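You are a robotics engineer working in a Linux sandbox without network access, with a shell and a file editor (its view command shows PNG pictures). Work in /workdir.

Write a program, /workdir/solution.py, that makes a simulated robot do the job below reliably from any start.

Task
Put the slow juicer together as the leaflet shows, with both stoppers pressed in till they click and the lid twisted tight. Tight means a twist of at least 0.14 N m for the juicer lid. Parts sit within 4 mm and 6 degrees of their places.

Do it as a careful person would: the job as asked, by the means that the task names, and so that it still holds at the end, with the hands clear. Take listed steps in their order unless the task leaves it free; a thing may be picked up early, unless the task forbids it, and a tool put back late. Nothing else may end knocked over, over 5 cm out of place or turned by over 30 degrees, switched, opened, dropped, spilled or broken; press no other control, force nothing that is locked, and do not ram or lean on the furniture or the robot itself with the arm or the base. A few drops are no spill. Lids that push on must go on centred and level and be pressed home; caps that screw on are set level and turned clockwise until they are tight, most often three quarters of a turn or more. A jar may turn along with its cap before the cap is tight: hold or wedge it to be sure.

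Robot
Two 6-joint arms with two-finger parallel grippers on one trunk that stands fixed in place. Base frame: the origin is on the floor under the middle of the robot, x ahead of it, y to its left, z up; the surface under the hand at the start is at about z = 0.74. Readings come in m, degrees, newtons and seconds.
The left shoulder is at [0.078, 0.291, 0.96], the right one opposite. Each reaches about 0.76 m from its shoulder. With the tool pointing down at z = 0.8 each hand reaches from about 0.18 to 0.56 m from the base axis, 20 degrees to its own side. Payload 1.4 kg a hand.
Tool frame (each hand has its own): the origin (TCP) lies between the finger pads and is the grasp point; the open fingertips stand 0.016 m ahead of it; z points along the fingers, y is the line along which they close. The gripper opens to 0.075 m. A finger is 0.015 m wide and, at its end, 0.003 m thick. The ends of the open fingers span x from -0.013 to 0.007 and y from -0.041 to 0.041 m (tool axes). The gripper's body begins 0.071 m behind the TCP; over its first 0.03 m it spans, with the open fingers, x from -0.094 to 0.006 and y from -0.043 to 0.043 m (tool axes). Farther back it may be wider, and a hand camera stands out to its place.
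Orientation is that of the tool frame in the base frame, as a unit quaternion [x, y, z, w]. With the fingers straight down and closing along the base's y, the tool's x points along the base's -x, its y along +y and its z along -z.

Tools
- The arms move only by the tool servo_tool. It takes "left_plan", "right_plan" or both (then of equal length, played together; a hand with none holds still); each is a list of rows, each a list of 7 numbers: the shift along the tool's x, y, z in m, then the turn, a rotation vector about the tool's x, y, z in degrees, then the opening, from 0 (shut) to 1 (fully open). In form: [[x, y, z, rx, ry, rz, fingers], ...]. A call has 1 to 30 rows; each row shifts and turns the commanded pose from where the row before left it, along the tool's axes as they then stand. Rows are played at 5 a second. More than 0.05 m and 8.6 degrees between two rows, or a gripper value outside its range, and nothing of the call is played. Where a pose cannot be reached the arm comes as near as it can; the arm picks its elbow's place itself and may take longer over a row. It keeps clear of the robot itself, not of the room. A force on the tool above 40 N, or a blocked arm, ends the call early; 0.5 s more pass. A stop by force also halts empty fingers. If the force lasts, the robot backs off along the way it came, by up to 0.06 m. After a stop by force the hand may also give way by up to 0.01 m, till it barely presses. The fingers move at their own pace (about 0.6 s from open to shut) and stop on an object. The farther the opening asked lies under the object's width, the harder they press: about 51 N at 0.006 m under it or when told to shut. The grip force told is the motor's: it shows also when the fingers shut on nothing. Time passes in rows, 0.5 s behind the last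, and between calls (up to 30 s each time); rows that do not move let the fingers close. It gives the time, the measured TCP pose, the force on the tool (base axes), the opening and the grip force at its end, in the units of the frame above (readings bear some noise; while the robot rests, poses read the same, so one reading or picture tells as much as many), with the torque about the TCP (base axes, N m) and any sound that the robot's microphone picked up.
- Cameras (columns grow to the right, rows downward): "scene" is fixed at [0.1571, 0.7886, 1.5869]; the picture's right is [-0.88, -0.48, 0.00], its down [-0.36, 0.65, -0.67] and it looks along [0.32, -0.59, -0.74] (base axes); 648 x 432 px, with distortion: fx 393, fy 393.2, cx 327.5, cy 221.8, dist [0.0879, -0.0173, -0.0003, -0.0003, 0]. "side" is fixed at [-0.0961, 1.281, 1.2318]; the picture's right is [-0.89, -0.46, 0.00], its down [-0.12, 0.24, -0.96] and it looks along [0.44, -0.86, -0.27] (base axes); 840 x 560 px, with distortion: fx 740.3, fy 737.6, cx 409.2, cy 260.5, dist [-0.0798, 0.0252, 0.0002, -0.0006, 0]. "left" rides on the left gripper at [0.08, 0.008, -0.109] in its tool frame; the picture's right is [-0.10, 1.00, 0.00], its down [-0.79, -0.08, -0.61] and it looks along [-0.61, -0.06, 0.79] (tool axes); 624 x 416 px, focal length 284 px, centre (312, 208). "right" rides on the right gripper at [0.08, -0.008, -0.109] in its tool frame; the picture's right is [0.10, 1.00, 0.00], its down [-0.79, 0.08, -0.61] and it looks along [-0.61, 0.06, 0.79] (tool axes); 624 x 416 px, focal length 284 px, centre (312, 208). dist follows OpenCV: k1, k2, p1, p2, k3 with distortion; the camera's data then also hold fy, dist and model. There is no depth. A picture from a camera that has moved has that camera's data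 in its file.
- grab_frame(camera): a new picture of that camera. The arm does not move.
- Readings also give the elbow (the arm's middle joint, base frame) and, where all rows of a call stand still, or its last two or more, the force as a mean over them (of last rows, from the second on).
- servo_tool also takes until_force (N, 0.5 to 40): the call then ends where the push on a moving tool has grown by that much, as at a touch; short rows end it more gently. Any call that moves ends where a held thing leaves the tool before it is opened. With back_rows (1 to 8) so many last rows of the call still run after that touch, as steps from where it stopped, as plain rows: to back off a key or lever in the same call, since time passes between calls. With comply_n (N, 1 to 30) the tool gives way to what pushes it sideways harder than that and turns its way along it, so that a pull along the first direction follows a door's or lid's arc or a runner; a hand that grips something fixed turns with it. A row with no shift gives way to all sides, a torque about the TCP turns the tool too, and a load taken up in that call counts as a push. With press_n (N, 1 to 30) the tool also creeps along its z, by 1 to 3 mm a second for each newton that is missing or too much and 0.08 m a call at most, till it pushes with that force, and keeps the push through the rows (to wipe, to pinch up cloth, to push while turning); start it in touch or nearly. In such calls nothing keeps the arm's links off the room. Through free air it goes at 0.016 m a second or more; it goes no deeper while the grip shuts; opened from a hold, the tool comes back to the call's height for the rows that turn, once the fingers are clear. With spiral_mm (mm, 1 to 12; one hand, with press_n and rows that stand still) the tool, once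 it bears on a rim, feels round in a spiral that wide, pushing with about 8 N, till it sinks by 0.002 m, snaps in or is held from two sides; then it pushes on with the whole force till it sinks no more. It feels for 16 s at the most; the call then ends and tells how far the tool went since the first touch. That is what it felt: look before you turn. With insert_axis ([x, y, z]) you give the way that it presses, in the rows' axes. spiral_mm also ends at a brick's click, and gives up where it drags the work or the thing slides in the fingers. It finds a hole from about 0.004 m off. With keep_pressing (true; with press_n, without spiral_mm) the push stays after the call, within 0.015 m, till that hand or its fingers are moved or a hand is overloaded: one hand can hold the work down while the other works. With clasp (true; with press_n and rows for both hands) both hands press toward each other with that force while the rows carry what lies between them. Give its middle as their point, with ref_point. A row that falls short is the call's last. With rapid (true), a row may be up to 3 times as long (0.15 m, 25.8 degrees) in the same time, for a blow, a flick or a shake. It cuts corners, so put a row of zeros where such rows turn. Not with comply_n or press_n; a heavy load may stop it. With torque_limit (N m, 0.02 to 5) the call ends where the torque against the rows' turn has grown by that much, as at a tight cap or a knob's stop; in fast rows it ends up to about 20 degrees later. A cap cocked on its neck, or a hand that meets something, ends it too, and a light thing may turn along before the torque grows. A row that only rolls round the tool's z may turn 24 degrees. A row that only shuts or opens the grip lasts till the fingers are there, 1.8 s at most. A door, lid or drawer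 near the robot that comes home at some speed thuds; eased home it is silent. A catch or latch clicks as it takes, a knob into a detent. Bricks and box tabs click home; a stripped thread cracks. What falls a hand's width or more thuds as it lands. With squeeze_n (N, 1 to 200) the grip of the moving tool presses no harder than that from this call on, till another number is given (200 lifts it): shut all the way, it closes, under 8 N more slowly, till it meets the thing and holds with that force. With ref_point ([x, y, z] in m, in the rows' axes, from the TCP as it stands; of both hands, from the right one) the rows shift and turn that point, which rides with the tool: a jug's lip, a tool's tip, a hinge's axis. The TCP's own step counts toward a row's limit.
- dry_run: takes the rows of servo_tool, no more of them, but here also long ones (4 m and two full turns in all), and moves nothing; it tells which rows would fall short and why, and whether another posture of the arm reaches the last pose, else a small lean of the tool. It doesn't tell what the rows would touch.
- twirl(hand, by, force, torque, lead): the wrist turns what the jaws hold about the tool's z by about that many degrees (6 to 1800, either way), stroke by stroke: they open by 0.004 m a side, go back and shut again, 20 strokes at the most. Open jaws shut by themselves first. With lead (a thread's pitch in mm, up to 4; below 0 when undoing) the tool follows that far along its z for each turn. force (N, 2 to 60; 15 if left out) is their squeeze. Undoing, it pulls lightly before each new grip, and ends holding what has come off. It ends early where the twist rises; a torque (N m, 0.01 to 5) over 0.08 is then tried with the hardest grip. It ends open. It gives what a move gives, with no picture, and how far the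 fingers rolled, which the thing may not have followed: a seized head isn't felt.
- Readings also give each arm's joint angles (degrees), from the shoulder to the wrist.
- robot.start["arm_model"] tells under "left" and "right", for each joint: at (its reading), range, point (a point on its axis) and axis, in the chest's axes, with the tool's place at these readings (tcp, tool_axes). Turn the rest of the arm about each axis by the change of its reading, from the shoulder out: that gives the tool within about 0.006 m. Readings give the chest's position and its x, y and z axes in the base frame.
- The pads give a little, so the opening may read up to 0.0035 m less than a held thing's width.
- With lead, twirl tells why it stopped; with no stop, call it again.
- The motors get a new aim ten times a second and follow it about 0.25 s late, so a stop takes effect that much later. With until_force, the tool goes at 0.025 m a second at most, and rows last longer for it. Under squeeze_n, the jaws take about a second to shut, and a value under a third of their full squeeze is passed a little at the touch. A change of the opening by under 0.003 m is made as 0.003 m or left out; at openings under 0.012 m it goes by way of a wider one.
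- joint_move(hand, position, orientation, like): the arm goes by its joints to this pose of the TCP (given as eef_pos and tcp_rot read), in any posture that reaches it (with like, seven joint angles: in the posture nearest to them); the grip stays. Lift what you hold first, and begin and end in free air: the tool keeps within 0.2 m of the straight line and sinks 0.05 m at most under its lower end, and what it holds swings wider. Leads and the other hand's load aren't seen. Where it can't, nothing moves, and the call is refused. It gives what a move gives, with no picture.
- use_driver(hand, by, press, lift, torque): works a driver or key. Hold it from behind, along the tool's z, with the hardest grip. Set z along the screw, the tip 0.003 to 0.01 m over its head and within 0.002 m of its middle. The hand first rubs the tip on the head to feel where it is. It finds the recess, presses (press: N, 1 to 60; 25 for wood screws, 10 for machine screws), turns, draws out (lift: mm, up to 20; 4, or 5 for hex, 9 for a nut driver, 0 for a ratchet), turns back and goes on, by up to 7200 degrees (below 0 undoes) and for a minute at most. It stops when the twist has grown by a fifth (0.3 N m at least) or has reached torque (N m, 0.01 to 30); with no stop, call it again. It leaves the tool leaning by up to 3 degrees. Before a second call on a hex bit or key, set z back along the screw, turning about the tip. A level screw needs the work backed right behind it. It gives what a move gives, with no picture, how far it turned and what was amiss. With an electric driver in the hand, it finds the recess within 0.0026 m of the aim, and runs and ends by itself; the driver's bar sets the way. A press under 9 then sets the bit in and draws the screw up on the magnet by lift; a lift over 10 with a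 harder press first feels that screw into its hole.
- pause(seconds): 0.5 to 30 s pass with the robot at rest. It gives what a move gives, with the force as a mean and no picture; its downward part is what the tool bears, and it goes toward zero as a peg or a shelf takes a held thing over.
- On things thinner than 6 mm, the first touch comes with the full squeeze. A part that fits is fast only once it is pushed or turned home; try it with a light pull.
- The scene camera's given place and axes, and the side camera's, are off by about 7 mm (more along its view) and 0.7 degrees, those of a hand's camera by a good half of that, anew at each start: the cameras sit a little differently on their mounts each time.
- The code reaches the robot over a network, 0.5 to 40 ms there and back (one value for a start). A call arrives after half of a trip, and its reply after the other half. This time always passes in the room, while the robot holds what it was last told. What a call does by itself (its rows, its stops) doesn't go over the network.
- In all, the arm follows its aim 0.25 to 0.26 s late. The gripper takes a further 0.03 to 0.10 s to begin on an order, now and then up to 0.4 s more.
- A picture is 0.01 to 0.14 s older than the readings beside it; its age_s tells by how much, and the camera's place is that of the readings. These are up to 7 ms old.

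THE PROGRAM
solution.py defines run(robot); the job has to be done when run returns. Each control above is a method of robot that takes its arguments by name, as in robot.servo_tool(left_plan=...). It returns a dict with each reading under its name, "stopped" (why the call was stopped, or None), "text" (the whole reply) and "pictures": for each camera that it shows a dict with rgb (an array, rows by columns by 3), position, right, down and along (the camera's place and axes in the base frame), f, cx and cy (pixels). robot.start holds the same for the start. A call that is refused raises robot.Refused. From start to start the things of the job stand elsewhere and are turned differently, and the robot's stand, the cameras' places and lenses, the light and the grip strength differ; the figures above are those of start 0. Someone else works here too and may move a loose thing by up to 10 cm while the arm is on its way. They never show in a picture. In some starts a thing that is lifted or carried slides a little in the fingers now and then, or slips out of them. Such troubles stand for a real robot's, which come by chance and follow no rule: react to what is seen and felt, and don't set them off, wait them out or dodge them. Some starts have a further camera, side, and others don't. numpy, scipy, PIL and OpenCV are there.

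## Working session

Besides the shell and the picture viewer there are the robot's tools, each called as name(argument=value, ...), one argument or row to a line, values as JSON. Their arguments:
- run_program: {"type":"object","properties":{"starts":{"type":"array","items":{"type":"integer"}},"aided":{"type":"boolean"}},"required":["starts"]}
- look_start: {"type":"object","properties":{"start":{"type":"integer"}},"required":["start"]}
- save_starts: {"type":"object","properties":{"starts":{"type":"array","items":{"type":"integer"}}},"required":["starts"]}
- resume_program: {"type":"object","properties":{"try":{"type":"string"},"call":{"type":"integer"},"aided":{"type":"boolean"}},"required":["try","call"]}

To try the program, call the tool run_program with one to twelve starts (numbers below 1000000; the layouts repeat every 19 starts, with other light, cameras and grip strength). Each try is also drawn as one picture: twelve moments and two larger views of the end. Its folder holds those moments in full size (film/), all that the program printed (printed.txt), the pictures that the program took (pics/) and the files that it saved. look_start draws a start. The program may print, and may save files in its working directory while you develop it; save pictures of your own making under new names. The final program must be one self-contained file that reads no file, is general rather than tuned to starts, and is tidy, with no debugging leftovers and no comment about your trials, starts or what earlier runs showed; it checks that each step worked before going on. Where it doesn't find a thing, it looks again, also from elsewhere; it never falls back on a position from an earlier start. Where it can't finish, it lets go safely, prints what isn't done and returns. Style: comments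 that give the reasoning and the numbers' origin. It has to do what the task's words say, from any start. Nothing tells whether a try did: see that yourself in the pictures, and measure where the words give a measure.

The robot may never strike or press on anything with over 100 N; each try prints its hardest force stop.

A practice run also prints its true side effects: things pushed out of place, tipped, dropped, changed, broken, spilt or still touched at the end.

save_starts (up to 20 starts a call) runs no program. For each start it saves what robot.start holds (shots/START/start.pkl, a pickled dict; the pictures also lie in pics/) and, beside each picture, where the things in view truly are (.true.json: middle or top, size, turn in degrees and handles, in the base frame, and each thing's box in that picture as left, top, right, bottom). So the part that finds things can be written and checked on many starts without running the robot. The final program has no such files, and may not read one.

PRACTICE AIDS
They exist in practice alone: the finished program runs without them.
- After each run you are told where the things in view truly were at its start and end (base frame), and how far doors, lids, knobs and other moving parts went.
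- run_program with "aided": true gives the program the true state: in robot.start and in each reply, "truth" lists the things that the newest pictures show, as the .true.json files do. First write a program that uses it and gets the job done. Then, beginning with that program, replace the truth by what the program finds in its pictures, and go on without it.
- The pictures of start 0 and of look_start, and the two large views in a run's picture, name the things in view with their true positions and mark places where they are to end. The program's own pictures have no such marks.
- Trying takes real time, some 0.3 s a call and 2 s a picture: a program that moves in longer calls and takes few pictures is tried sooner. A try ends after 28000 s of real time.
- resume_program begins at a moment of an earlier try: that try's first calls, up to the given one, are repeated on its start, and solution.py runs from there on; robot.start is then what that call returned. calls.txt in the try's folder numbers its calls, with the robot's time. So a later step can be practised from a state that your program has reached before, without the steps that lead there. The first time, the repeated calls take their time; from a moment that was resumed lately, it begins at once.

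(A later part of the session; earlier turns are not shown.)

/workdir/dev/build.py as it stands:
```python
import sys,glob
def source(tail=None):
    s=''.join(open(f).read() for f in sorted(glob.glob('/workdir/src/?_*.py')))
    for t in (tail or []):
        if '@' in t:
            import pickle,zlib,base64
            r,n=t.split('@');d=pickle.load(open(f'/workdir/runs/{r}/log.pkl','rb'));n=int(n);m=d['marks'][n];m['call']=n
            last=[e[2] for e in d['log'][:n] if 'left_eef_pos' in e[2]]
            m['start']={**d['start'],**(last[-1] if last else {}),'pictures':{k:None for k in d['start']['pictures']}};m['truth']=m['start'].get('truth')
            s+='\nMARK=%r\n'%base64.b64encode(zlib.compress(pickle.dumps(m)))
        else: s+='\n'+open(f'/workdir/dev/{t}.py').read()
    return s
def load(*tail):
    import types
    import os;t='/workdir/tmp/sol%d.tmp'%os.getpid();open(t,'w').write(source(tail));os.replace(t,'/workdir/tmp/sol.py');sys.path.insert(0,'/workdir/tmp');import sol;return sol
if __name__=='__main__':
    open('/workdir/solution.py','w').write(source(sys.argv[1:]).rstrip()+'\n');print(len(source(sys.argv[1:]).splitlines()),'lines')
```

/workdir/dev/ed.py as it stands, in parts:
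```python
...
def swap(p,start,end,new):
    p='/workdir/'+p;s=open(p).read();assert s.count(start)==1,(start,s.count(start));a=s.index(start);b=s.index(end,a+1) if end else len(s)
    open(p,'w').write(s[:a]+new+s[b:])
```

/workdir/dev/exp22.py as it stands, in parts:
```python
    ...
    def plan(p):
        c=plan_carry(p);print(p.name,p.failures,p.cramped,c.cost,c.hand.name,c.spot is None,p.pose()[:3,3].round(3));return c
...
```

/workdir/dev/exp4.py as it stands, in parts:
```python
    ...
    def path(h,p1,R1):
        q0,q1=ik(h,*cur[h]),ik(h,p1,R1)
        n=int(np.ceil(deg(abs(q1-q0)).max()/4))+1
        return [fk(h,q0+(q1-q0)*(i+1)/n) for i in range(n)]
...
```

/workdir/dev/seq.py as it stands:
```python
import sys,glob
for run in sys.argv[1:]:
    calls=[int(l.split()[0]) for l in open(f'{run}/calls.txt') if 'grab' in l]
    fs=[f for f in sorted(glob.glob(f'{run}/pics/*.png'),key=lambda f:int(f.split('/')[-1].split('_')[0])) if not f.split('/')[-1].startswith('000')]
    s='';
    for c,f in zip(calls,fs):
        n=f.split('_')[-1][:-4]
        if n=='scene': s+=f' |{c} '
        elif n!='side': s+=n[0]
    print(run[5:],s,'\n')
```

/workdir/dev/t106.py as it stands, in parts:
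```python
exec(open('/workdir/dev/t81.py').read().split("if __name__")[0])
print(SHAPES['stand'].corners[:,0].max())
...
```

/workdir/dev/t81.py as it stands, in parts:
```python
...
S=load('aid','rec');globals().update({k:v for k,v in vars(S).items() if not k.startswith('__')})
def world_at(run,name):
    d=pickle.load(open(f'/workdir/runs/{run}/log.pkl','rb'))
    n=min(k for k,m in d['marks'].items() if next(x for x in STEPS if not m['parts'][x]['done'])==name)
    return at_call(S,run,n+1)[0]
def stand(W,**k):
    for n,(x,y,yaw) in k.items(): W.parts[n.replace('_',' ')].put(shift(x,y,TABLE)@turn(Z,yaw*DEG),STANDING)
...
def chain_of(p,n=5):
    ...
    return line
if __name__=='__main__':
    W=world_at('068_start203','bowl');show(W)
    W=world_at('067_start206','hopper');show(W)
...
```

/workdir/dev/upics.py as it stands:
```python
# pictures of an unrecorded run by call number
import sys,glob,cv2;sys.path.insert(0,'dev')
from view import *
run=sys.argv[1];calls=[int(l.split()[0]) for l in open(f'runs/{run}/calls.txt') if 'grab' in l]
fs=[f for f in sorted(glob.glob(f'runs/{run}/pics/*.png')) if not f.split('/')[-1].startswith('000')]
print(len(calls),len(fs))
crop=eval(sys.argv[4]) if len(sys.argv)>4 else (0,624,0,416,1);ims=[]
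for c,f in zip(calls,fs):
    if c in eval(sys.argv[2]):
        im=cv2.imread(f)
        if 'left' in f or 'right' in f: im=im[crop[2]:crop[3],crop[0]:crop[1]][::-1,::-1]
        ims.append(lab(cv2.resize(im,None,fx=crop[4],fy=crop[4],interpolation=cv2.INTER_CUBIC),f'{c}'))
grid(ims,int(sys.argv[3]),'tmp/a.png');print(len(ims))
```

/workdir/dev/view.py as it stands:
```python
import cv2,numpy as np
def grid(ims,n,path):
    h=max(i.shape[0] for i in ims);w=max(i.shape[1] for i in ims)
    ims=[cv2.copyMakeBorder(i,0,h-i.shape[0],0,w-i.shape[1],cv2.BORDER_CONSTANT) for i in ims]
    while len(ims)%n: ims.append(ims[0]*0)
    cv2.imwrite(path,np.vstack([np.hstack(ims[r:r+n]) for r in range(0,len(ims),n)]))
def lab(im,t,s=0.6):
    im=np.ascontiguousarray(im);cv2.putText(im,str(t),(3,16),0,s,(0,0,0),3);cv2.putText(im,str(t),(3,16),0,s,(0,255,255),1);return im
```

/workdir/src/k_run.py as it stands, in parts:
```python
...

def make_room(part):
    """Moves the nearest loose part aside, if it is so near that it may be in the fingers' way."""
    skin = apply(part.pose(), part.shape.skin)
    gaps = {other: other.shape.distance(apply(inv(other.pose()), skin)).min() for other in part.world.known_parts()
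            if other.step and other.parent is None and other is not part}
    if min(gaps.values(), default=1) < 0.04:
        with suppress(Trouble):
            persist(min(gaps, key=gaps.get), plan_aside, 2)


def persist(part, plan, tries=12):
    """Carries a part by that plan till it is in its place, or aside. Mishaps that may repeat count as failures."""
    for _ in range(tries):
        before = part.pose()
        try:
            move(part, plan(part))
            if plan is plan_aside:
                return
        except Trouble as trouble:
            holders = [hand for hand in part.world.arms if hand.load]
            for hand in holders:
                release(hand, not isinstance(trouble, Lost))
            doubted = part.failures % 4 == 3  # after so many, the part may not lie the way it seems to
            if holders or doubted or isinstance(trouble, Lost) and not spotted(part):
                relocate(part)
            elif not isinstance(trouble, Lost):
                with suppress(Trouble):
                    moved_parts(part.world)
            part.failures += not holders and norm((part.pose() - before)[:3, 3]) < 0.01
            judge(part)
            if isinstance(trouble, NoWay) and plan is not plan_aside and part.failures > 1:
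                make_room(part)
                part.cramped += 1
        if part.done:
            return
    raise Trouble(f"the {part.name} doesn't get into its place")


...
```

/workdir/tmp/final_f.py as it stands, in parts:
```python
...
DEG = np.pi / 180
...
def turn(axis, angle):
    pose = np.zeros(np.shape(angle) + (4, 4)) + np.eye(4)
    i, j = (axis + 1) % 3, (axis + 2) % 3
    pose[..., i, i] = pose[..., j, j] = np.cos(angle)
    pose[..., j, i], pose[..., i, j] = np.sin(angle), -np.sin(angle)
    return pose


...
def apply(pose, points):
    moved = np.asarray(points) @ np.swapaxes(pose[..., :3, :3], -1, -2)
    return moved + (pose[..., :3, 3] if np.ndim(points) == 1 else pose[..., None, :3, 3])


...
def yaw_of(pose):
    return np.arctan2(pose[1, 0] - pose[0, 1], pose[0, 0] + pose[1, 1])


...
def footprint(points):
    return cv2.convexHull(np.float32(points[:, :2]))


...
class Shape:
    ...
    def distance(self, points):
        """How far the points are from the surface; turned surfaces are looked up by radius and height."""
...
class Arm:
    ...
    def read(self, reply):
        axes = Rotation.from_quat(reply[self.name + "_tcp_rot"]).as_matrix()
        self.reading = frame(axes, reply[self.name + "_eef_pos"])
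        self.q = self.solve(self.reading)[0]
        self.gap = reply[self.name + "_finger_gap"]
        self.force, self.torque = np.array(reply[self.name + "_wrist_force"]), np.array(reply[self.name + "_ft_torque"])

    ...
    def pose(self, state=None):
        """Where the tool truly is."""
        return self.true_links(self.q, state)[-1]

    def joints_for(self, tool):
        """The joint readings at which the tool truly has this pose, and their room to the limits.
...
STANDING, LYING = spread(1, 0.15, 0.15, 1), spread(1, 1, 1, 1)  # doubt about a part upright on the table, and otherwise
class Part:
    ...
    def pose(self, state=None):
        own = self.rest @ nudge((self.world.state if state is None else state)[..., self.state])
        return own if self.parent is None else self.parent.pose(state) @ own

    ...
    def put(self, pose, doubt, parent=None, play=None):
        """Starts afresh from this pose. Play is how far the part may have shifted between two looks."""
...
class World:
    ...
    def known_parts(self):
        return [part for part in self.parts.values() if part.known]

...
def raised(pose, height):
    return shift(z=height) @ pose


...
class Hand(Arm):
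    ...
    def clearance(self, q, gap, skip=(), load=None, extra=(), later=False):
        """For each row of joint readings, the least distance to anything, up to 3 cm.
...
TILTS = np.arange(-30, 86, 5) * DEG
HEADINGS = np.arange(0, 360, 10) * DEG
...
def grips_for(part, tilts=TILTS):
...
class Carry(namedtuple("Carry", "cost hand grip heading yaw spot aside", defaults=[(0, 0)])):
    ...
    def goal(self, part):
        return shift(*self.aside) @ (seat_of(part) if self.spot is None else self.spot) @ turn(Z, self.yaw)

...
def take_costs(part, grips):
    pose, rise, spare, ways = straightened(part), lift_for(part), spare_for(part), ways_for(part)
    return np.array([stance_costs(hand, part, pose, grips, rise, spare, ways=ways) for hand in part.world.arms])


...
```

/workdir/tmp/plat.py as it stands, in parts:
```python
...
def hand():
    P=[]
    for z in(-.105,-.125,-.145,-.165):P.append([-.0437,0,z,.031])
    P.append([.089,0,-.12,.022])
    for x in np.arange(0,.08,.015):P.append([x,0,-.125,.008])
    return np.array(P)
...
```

View /workdir/tmp/a.png

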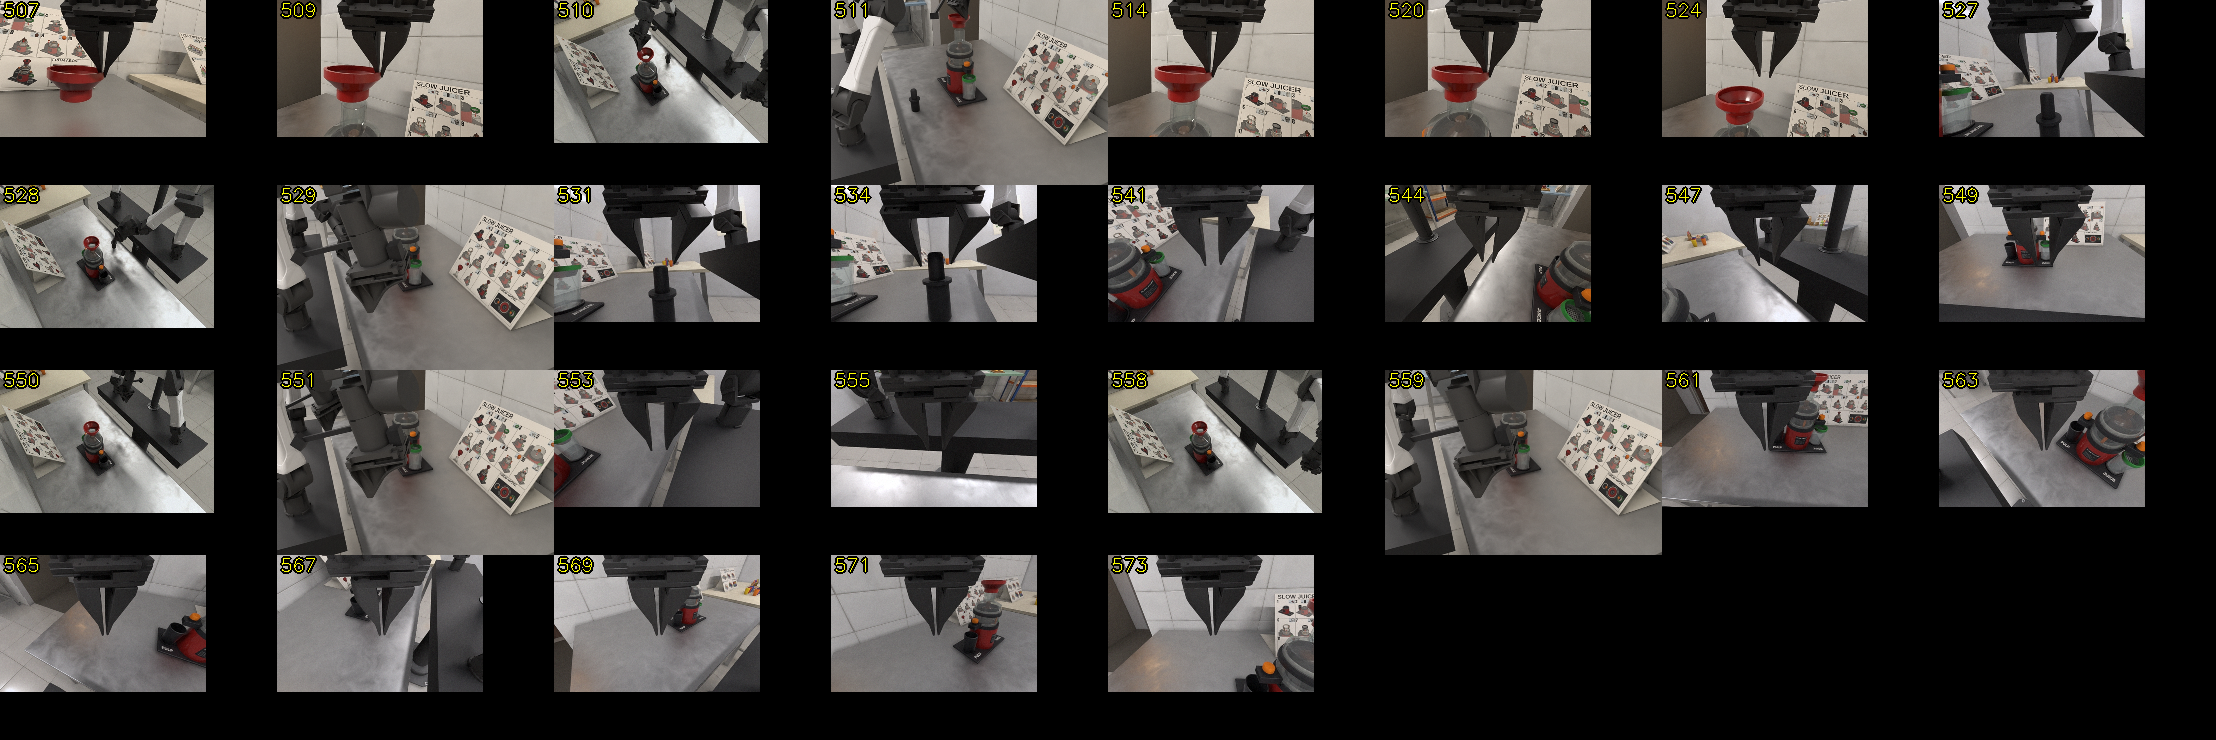

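View /workdir/runs/094_start296/film.png

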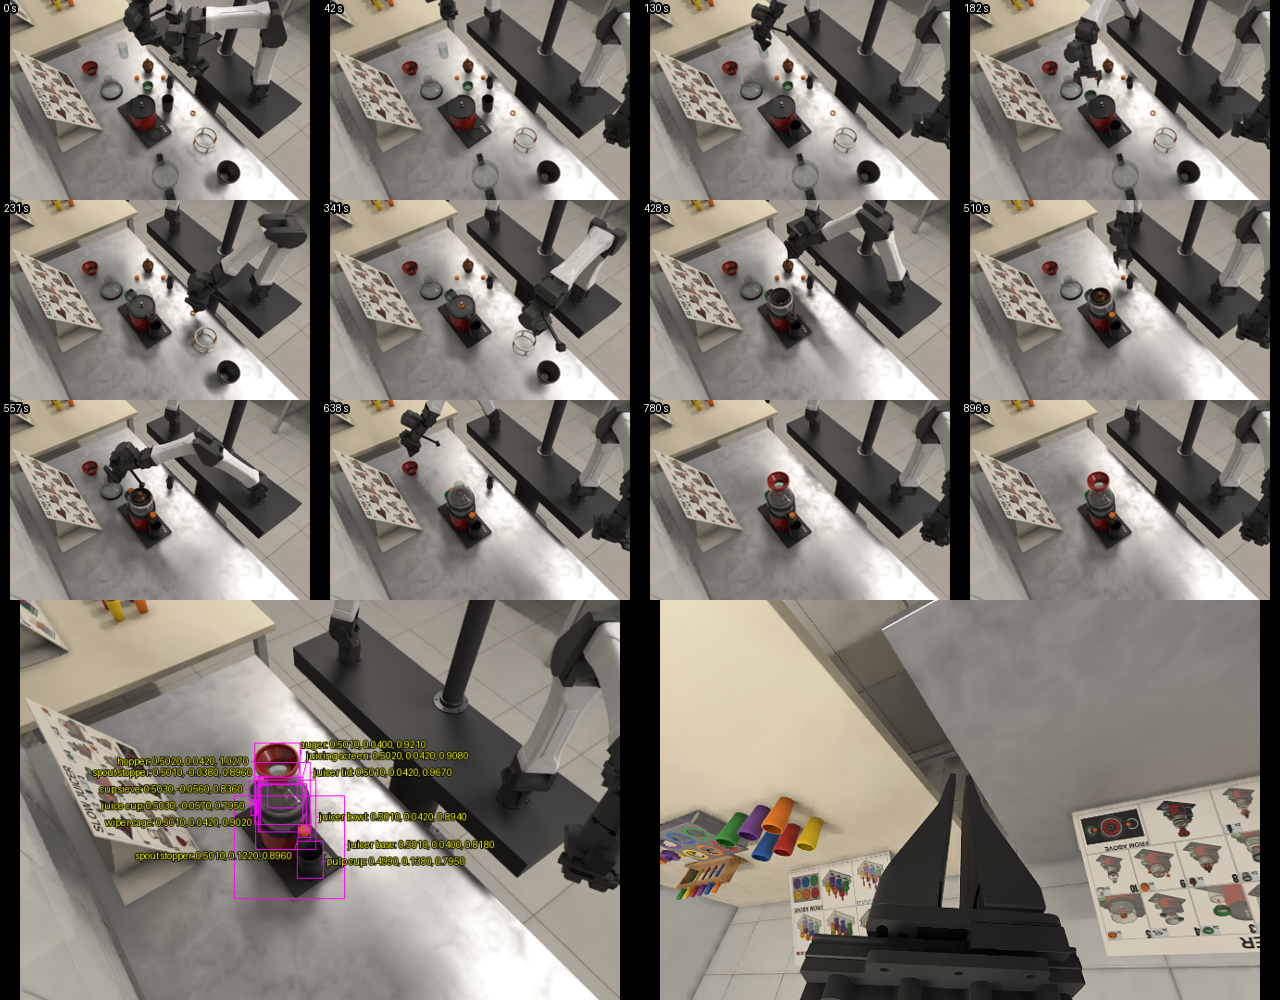

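run_program(
  starts=[297,298,299,300,301,302],
)

```text
start 297: the program ran to its end; ended at 919 s after 715 calls; force stops 0; side effects: none; picture: runs/095_start297/film.png
truly, at the start (base frame, m): juicer base middle [0.57, 0.14, 0.818], turned -90.0 degrees; juice cup middle [0.439, -0.19, 0.783], turned -37.0 degrees; pulp cup middle [0.704, 0.134, 0.783], turned 145.0 degrees; cup sieve middle [0.416, 0.179, 0.752], turned 39.0 degrees; juicer bowl middle [0.615, 0.454, 0.769], turned -61.0 degrees; shaft seal middle [0.438, -0.082, 0.744], turned -57.0 degrees; wiper cage middle [0.416, 0.394, 0.773], turned -73.0 degrees; juicing screen middle [0.433, 0.543, 0.779], turned -90.0 degrees; auger middle [0.445, 0.022, 0.784], turned -72.0 degrees; hopper middle [0.653, -0.35, 0.762], turned 143.0 degrees; pusher middle [0.36, -0.238, 0.788], turned -87.0 degrees; spout stopper middle [0.522, -0.13, 0.75], turned 103.0 degrees; spout stopper middle [0.325, -0.167, 0.75], turned 29.0 degrees; juicer lid middle [0.639, -0.102, 0.792], turned -82.0 degrees
truly, at the end (base frame, m): juicer base middle [0.57, 0.14, 0.818], turned -90.0 degrees; juice cup middle [0.57, 0.043, 0.795], turned 2.0 degrees; pulp cup middle [0.571, 0.237, 0.795], turned 159.0 degrees; cup sieve middle [0.57, 0.043, 0.836], turned 40.0 degrees; juicer bowl middle [0.57, 0.14, 0.894], turned -91.0 degrees; wiper cage middle [0.57, 0.14, 0.902], turned -110.0 degrees; juicing screen middle [0.57, 0.14, 0.908], turned -180.0 degrees; auger middle [0.571, 0.143, 0.926], turned -90.0 degrees; hopper middle [0.57, 0.139, 1.027], turned -155.0 degrees; pusher middle [0.57, 0.139, 1.019], turned -47.0 degrees; spout stopper middle [0.569, 0.06, 0.896], turned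 143.0 degrees; spout stopper middle [0.571, 0.22, 0.896], turned 29.0 degrees; juicer lid middle [0.57, 0.14, 0.967], turned 68.0 degrees

start 298: the program ran to its end; ended at 368 s after 235 calls; force stops 0; side effects: none; picture: runs/095_start298/film.png
truly, at the start (base frame, m): juicer base middle [0.57, -0.01, 0.818], turned -90.0 degrees; juice cup middle [0.473, -0.426, 0.783], turned -97.0 degrees; pulp cup middle [0.355, 0.111, 0.783], turned -87.0 degrees; cup sieve middle [0.427, -0.126, 0.752], turned -100.0 degrees; juicer bowl middle [0.807, 0.211, 0.769], turned 78.0 degrees; shaft seal middle [0.684, -0.133, 0.744], turned -140.0 degrees; wiper cage middle [0.482, 0.232, 0.773], turned 115.0 degrees; juicing screen middle [0.406, 0.391, 0.779], turned 70.0 degrees; auger middle [0.354, -0.284, 0.784], turned -87.0 degrees; hopper middle [0.63, -0.432, 0.762], turned 108.0 degrees; pusher middle [0.387, -0.418, 0.788], turned -179.0 degrees; spout stopper middle [0.336, -0.122, 0.75], turned -151.0 degrees; spout stopper middle [0.359, 0.018, 0.75], turned 104.0 degrees; juicer lid middle [0.527, -0.26, 0.792], turned -170.0 degrees
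truly, at the end (base frame, m): juicer base middle [0.539, 0.027, 0.818], turned -82.0 degrees; juice cup middle [0.552, -0.07, 0.795], turned -9.0 degrees; pulp cup middle [0.526, 0.124, 0.795], turned -109.0 degrees; cup sieve middle [0.552, -0.07, 0.836], turned -62.0 degrees; juicer bowl middle [0.807, 0.211, 0.769], turned 78.0 degrees; shaft seal middle [0.684, -0.133, 0.744], turned -140.0 degrees; wiper cage middle [0.513, 0.305, 0.773], turned 115.0 degrees; juicing screen middle [0.406, 0.391, 0.779], turned 70.0 degrees; auger middle [0.354, -0.284, 0.784], turned -87.0 degrees; hopper middle [0.63, -0.432, 0.762], turned 108.0 degrees; pusher middle [0.387, -0.418, 0.788], turned -179.0 degrees; spout stopper middle [0.336, -0.122, 0.75], turned -151.0 degrees; spout stopper middle [0.359, 0.018, 0.75], turned 104.0 degrees; juicer lid middle [0.527, -0.26, 0.792], turned -170.0 degrees
Giving up, as the bowl doesn't get into its place. Not done: bowl, seal, cage, screen, auger, pulp stopper, juice stopper, lid, hopper, pusher

start 299: the program ran to its end; ended at 648 s after 513 calls; force stops 0; side effects: none; picture: runs/095_start299/film.png
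truly, at the start (base frame, m): juicer base middle [0.471, 0.059, 0.818], turned -86.0 degrees; juice cup middle [0.349, -0.299, 0.783], turned 127.0 degrees; pulp cup middle [0.234, 0.154, 0.783], turned 73.0 degrees; cup sieve middle [0.318, -0.031, 0.752], turned 171.0 degrees; juicer bowl middle [0.694, 0.221, 0.769], turned 48.0 degrees; shaft seal middle [0.45, -0.119, 0.744], turned 96.0 degrees; wiper cage middle [0.377, 0.28, 0.773], turned -72.0 degrees; juicing screen middle [0.423, 0.473, 0.779], turned -110.0 degrees; auger middle [0.397, -0.2, 0.784], turned -20.0 degrees; hopper middle [0.556, -0.367, 0.762], turned -18.0 degrees; pusher middle [0.299, -0.181, 0.788], turned -103.0 degrees; spout stopper middle [0.339, -0.124, 0.75], turned -73.0 degrees; spout stopper middle [0.422, -0.273, 0.75], turned -126.0 degrees; juicer lid middle [0.567, -0.202, 0.792], turned 99.0 degrees
truly, at the end (base frame, m): juicer base middle [0.471, 0.059, 0.818], turned -86.0 degrees; juice cup middle [0.479, -0.039, 0.795], turned -158.0 degrees; pulp cup middle [0.464, 0.158, 0.795], turned -2.0 degrees; cup sieve middle [0.477, -0.039, 0.836], turned 165.0 degrees; juicer bowl middle [0.472, 0.061, 0.894], turned -87.0 degrees; wiper cage middle [0.471, 0.06, 0.902], turned -87.0 degrees; juicing screen middle [0.471, 0.061, 0.908], turned -169.0 degrees; auger middle [0.472, 0.06, 0.921], turned -21.0 degrees; hopper middle [0.472, 0.061, 1.027], turned 32.0 degrees; pusher middle [0.473, 0.061, 1.019], turned -70.0 degrees; spout stopper middle [0.467, 0.141, 0.896], turned -89.0 degrees; spout stopper middle [0.476, -0.019, 0.896], turned -63.0 degrees; juicer lid middle [0.472, 0.061, 0.967], turned -67.0 degrees

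start 300: the program ran to its end; ended at 844 s after 647 calls; force stops 0; side effects: none; picture: runs/095_start300/film.png
truly, at the start (base frame, m): juicer base middle [0.621, 0.042, 0.818], turned 1.0 degrees; juice cup middle [0.577, -0.338, 0.783], turned -75.0 degrees; pulp cup middle [0.326, -0.199, 0.783], turned -99.0 degrees; cup sieve middle [0.327, -0.054, 0.752], turned 159.0 degrees; juicer bowl middle [0.712, 0.285, 0.769], turned 178.0 degrees; shaft seal middle [0.419, -0.272, 0.744], turned -45.0 degrees; wiper cage middle [0.418, 0.274, 0.773], turned 5.0 degrees; juicing screen middle [0.49, 0.454, 0.779], turned -140.0 degrees; auger middle [0.365, 0.075, 0.784], turned 49.0 degrees; hopper middle [0.477, -0.485, 0.762], turned 124.0 degrees; pusher middle [0.492, -0.369, 0.788], turned 129.0 degrees; spout stopper middle [0.376, -0.394, 0.75], turned 72.0 degrees; spout stopper middle [0.353, -0.345, 0.75], turned 106.0 degrees; juicer lid middle [0.478, -0.131, 0.792], turned 97.0 degrees
truly, at the end (base frame, m): juicer base middle [0.472, 0.086, 0.818], turned -6.0 degrees; juice cup middle [0.57, 0.076, 0.795], turned -22.0 degrees; pulp cup middle [0.375, 0.097, 0.795], turned -65.0 degrees; cup sieve middle [0.571, 0.074, 0.836], turned -168.0 degrees; juicer bowl middle [0.472, 0.087, 0.894], turned -7.0 degrees; wiper cage middle [0.471, 0.087, 0.902], turned -7.0 degrees; juicing screen middle [0.471, 0.087, 0.908], turned 172.0 degrees; auger middle [0.472, 0.087, 0.922], turned -3.0 degrees; hopper middle [0.471, 0.087, 1.027], turned -169.0 degrees; pusher middle [0.471, 0.088, 1.019], turned -178.0 degrees; spout stopper middle [0.551, 0.078, 0.896], turned 176.0 degrees; spout stopper middle [0.392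, 0.096, 0.896], turned 130.0 degrees; juicer lid middle [0.472, 0.087, 0.967], turned -69.0 degrees

start 301: the program ran to its end; ended at 725 s after 557 calls; force stops 0; side effects: none; picture: runs/095_start301/film.png
truly, at the start (base frame, m): juicer base middle [0.583, 0.209, 0.818], turned 116.0 degrees; juice cup middle [0.268, -0.335, 0.783], turned -148.0 degrees; pulp cup middle [0.351, 0.226, 0.783], turned -70.0 degrees; cup sieve middle [0.262, 0.163, 0.752], turned 82.0 degrees; juicer bowl middle [0.623, 0.468, 0.769], turned 154.0 degrees; shaft seal middle [0.294, 0.09, 0.744], turned -56.0 degrees; wiper cage middle [0.326, 0.377, 0.773], turned -5.0 degrees; juicing screen middle [0.311, 0.542, 0.779], turned -179.0 degrees; auger middle [0.37, 0.022, 0.784], turned 108.0 degrees; hopper middle [0.453, -0.31, 0.762], turned -52.0 degrees; pusher middle [0.259, -0.014, 0.788], turned 37.0 degrees; spout stopper middle [0.342, -0.217, 0.75], turned -1.0 degrees; spout stopper middle [0.301, -0.172, 0.75], turned -12.0 degrees; juicer lid middle [0.503, -0.12, 0.792], turned 125.0 degrees
truly, at the end (base frame, m): juicer base middle [0.583, 0.209, 0.818], turned 116.0 degrees; juice cup middle [0.542, 0.297, 0.795], turned -102.0 degrees; cup sieve middle [0.542, 0.297, 0.836], turned 98.0 degrees; juicer bowl middle [0.583, 0.208, 0.894], turned 115.0 degrees; wiper cage middle [0.584, 0.208, 0.902], turned -66.0 degrees; juicing screen middle [0.584, 0.209, 0.908], turned 135.0 degrees; auger middle [0.583, 0.209, 0.921], turned 120.0 degrees; hopper middle [0.583, 0.208, 1.027], turned 21.0 degrees; pusher middle [0.584, 0.208, 1.019], turned 102.0 degrees; spout stopper middle [0.55, 0.281, 0.896], turned 13.0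 degrees; spout stopper middle [0.617, 0.135, 0.896], turned 85.0 degrees; juicer lid middle [0.583, 0.208, 0.967], turned -30.0 degrees

start 302: the program ran to its end; ended at 756 s after 595 calls; force stops 0; side effects: none; picture: runs/095_start302/film.png
truly, at the start (base frame, m): juicer base middle [0.472, -0.052, 0.818], turned -91.0 degrees; juice cup middle [0.389, -0.398, 0.783], turned -179.0 degrees; pulp cup middle [0.266, 0.02, 0.783], turned 123.0 degrees; cup sieve middle [0.322, -0.083, 0.752], turned 80.0 degrees; juicer bowl middle [0.663, 0.227, 0.769], turned 120.0 degrees; shaft seal middle [0.61, -0.133, 0.744], turned -36.0 degrees; wiper cage middle [0.379, 0.223, 0.773], turned -8.0 degrees; juicing screen middle [0.445, 0.359, 0.779], turned 29.0 degrees; auger middle [0.344, -0.168, 0.784], turned -10.0 degrees; hopper middle [0.625, -0.541, 0.762], turned -69.0 degrees; pusher middle [0.476, -0.496, 0.788], turned -47.0 degrees; spout stopper middle [0.323, -0.439, 0.75], turned -101.0 degrees; spout stopper middle [0.372, -0.315, 0.75], turned 73.0 degrees; juicer lid middle [0.566, -0.343, 0.792], turned -73.0 degrees
truly, at the end (base frame, m): juicer base middle [0.472, -0.052, 0.818], turned -91.0 degrees; juice cup middle [0.47, -0.151, 0.795], turned -99.0 degrees; pulp cup middle [0.475, 0.045, 0.795], turned 121.0 degrees; cup sieve middle [0.469, -0.15, 0.836], turned 78.0 degrees; juicer bowl middle [0.472, -0.053, 0.894], turned -92.0 degrees; wiper cage middle [0.472, -0.053, 0.902], turned -93.0 degrees; juicing screen middle [0.472, -0.054, 0.908], turned -23.0 degrees; auger middle [0.471, -0.052, 0.922], turned -25.0 degrees; hopper middle [0.472, -0.053, 1.027], turned -3.0 degrees; pusher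 middle [0.471, -0.053, 1.019], turned 10.0 degrees; spout stopper middle [0.469, -0.133, 0.896], turned -3.0 degrees; spout stopper middle [0.475, 0.027, 0.896], turned 80.0 degrees; juicer lid middle [0.472, -0.053, 0.967], turned 133.0 degrees
```

```bash
cd /workdir && python3 dev/seq.py runs/095_start297 runs/095_start298 && python3 - <<'EOF'
import sys;sys.path.insert(0,'dev')
from ed import *
swap('src/k_run.py','def make_room(part):','def persist(','''def stances_without(part, other):
    """In how many ways the part could be taken if the other weren't there."""
    rest, other.rest = other.rest, raised(other.rest, -1)
    count = np.isfinite(take_costs(part, grips_for(part))).sum()
    other.rest = rest
    return count


def make_room(part):
    """Moves the loose part aside that is most in the arm's way, or else one that is near enough to hinder."""
    world, skin = part.world, apply(part.pose(), part.shape.skin)
    stances = np.isfinite(take_costs(part, grips_for(part))).sum()
    ranks = {other: (stances - stances_without(part, other), other.shape.distance(apply(inv(other.pose()), skin)).min())
             for other in world.known_parts() if other.step and other.parent is None and other is not part}
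    if ranks and min(ranks.values()) < (0, 0.04):
        shoulder = min((hand.shoulder for hand in world.arms), key=lambda place: norm(place - skin[0]))
        # The lane from the shoulder to the part has to stay free; the wrist swings out by about 8 cm.
        world.reserved = [footprint(np.vstack([np.vstack([skin, shoulder]) + (0, y, 0) for y in (-0.08, 0.08)]))]
        with suppress(Trouble):
            persist(min(ranks, key=ranks.get), plan_aside, 2)
        world.reserved = []


''')
EOF
cat > dev/t107.py <<'EOF'
exec(open('/workdir/dev/t81.py').read().split("if __name__")[0])
W=world_at('068_start203','bowl')
stand(W,base=(0.539,0.027,-82),cage=(0.513,0.305,115),bowl=(.807,.211,78))
p=W.parts['bowl'];p.failures=2
print(np.isfinite(take_costs(p,grips_for(p))).sum(),{n:int(stances_without(p,o)) for n,o in W.parts.items() if o is not p and o.parent is None})
def fake(o,plan,n):
    c=plan(o);print('aside',o.name,c.cost,c.spot[:2,3]);o.put(c.goal(o),STANDING)
S.persist=fake
t0=time.time();make_room(p);print(time.time()-t0);p.cramped=1
print(chain_of(p))
EOF
python3 dev/t107.py; python3 dev/upics.py 095_start297 "range(190,520)" 14 "(150,474,40,364,0.42)" >/dev/null; python3 - <<'EOF'
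import sys,glob,cv2;sys.path.insert(0,'/workdir/dev')
from view import *
run='095_start297';calls=[int(l.split()[0]) for l in open(f'/workdir/runs/{run}/calls.txt') if 'grab' in l]
fs=[f for f in sorted(glob.glob(f'/workdir/runs/{run}/pics/*.png')) if not f.split('/')[-1].startswith('000')]
ims=[lab(cv2.resize(cv2.imread(f)[0:300,162:462][::-1,::-1],(150,150)),str(c)) for c,f in zip(calls,fs) if 200<c<640 and ('left' in f or 'right' in f)]
grid(ims,13,'/workdir/tmp/a.png')
EOF
```

```text
095_start297  |3 llllllllrrrrrrrrl |41 llllll |63 lll |71 llll |84 lllr |100  |102 lr |106 r |110 rrrr |123 rrrrrr |142 rrrr |155 rrrl |171 llll |184 llll |203 llll |216 llllll |253  |255 lrlllll |271 llll |294 llll |307 llll |326 llll |339 lllll |364 llll |378 llr |397 rrrr |410 rrl |428 llll |441 llllllllllllllllllllllllllllllllrl |571 lll |579 lllr |622 rrrr |635 rrrl |651 llll |664 llll |681 llll |695 lll 

095_start298  |3 llllllllrrrrrrrrl |41  |43 lrl |49 lllllll |83 llll |96 lllr |112 rrrr |125 rrrrrr |145 rrrr |158 rrr |170  |172  |174 lrll |187 ll |193  |195  |197 llll |208 ll |214  |216  |218 llll |229 ll 

0 {'base': 0, 'leaflet': 0, 'seal': 0, 'cage': 0, 'screen': 0, 'auger': 0, 'pulp stopper': 0, 'juice stopper': 0, 'lid': 0, 'hopper': 0, 'pusher': 0}
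0.3214747905731201
lean 0 XXX(1s)
```

View /workdir/tmp/a.png

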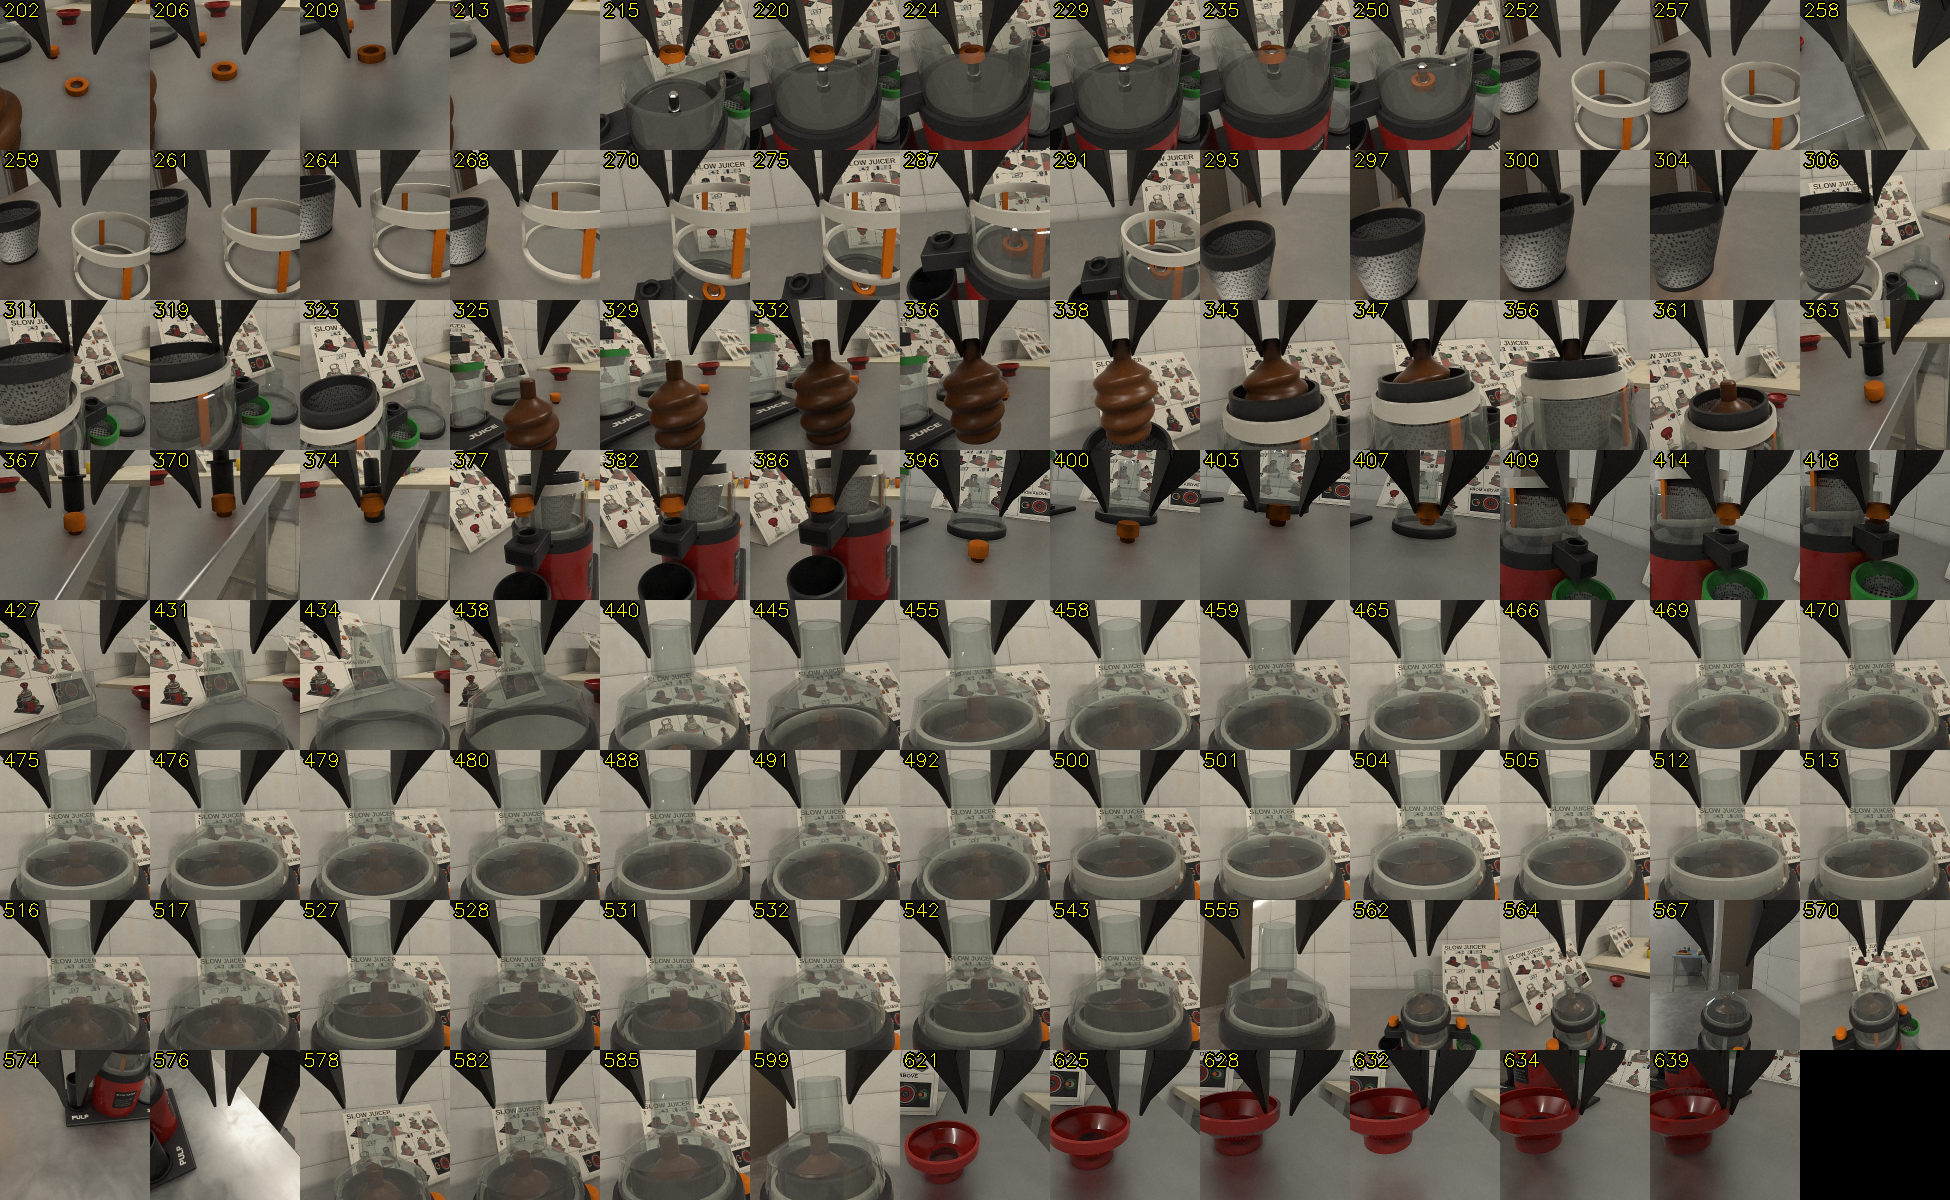

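```bash
cd /workdir && cat > dev/t108.py <<'EOF'
exec(open('/workdir/dev/t81.py').read().split("if __name__")[0])
W=world_at('068_start203','bowl');p=W.parts['bowl'];print(p.pose()[:3,3],yaw_of(p.pose())/DEG)
hand=W.arms[0]
def count(T=TILTS): return int(np.isfinite(take_costs(p,grips_for(p,T))).sum())
for x in .8,.807,.815,.825:
  for cg in (.482,.232,115),(0.513,0.305,115),(.3,0,0):
    stand(W,cage=cg,bowl=(x,.211,78));r=[]
    for f in range(6): p.failures=f;p.cramped=max(f-1,0);r.append(count())
    print(x,cg,r)
p.failures=0;p.cramped=0
stand(W,cage=(.3,0,0),bowl=(.812,.211,78))
T=np.arange(55,91,2.5)*DEG;grips=grips_for(p,T)
tools = p.pose() @ turn(Z, HEADINGS) @ np.array([grip.tool for grip in grips])[:, None]
q,room=hand.joints_for(tools);g,h=np.nonzero(room>-6)
c=hand.clearance(q[g,h],0.021,skip=[p],later=True);own=hand.clearance(q[g,h],0.021,later=True)
r2=hand.joints_for(raised(tools[g,h],.04))[1]
for i in np.argsort(-np.minimum(c*1000,room[g,h]/DEG*1.5))[:16]:
    print('hold',g[i]//len(T),'tilt',round(T[g[i]%len(T)]/DEG,1),'head',(h[i]*10+78)%360,'room %.1f up %.1f clear %.1f own %.1f'%(room[g[i],h[i]]/DEG,r2[i]/DEG,c[i]*1000,own[i]*1000))
EOF
python3 dev/t108.py; python3 dev/upics.py 095_start297 "[434,438,440,445,455,458,459,465,488,491,500,527,542,555,585,599]" 4 "(112,512,0,416,0.9)"; sed -n 438,562p runs/095_start297/calls.txt | awk '{printf "%s:%s%s ",$1,$2,($4=="grab_frame"?"g":"")}'
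```

```text
[0.8 0.2 0.7] 78.00198979517322
0.8 (0.482, 0.232, 115) [6, 2, 0, 0, 0, 0]
0.8 (0.513, 0.305, 115) [6, 2, 0, 0, 0, 0]
0.8 (0.3, 0, 0) [6, 2, 0, 0, 0, 0]
0.807 (0.482, 0.232, 115) [2, 0, 0, 0, 0, 0]
0.807 (0.513, 0.305, 115) [2, 0, 0, 0, 0, 0]
0.807 (0.3, 0, 0) [2, 0, 0, 0, 0, 0]
0.815 (0.482, 0.232, 115) [0, 0, 0, 0, 0, 0]
0.815 (0.513, 0.305, 115) [0, 0, 0, 0, 0, 0]
0.815 (0.3, 0, 0) [0, 0, 0, 0, 0, 0]
0.825 (0.482, 0.232, 115) [0, 0, 0, 0, 0, 0]
0.825 (0.513, 0.305, 115) [0, 0, 0, 0, 0, 0]
0.825 (0.3, 0, 0) [0, 0, 0, 0, 0, 0]
hold 5 tilt 67.5 head 8 room 1.3 up 1.7 clear 2.4 own 0.7
hold 4 tilt 67.5 head 338 room 1.1 up 1.5 clear 2.5 own 0.7
hold 5 tilt 67.5 head 18 room 0.4 up 0.7 clear 2.4 own 0.7
hold 4 tilt 67.5 head 328 room 0.3 up 0.6 clear 2.5 own 0.7
hold 2 tilt 67.5 head 328 room 0.2 up 0.6 clear -1.5 own -1.5
hold 2 tilt 67.5 head 338 room 1.0 up 1.6 clear -1.5 own -1.5
hold 3 tilt 67.5 head 8 room 1.1 up 1.7 clear -1.6 own -1.6
hold 3 tilt 67.5 head 18 room 0.3 up 0.8 clear -1.6 own -1.6
hold 5 tilt 67.5 head 358 room -2.3 up -1.9 clear 2.6 own 0.5
hold 5 tilt 65.0 head 8 room -2.4 up -2.5 clear 9.5 own 0.5
hold 4 tilt 67.5 head 348 room -2.4 up -2.0 clear 2.6 own 0.5
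hold 3 tilt 67.5 head 358 room -2.5 up -1.8 clear -1.4 own -1.4
hold 3 tilt 65.0 head 8 room -2.5 up -2.4 clear 5.5 own 0.0
hold 4 tilt 65.0 head 338 room -2.5 up -2.6 clear 9.5 own 0.5
hold 2 tilt 67.5 head 348 room -2.6 up -1.9 clear -1.4 own -1.4
hold 2 tilt 65.0 head 338 room -2.6 up -2.5 clear 5.5 own 0.0
257 257
16
438:544.4g 439:548.8 440:548.8g 441:549.0g 442:549.1g 443:551.0 444:552.1 445:552.1g 446:553.5 447:554.7 448:555.8 449:556.9 450:561.1 451:562.2 452:563.4 453:564.5 454:568.6 455:568.6g 456:570.2 457:571.5 458:571.5g 459:572.0g 460:573.4 461:574.5 462:575.6 463:576.8 464:580.9 465:580.9g 466:581.5g 467:582.8 468:583.9 469:583.9g 470:584.5g 471:585.8 472:586.9 473:588.1 474:592.2 475:592.2g 476:592.8g 477:594.2 478:595.3 479:595.3g 480:595.9g 481:597.2 482:598.3 483:599.5 484:600.6 485:604.8 486:605.9 487:610.0 488:610.1g 489:611.7 490:613.0 491:613.1g 492:613.6g 493:614.9 494:616.0 495:617.1 496:618.3 497:619.4 498:620.5 499:624.7 500:624.7g 501:625.2g 502:626.6 503:627.7 504:627.7g 505:628.3g 506:629.6 507:630.7 508:631.9 509:633.0 510:634.1 511:638.3 512:638.3g 513:638.8g 514:640.1 515:641.3 516:641.3g 517:641.8g 518:643.1 519:644.2 520:645.3 521:646.5 522:647.6 523:651.8 524:653.4 525:654.5 526:658.7 527:658.7g 528:659.2g 529:660.6 530:661.7 531:661.7g 532:662.2g 533:663.5 534:664.7 535:665.8 536:667.0 537:671.1 538:672.2 539:676.4 540:677.5 541:681.6 542:681.6g 543:682.2g 544:683.7 545:685.1 546:686.5 547:687.8 548:689.1 549:690.5 550:691.8 551:693.1 552:694.3 553:695.2 554:701.2 555:701.2g 556:702.6 557:703.7 558:704.9 559:707.9 560:708.8 561:711.2 562:711.2g 
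```

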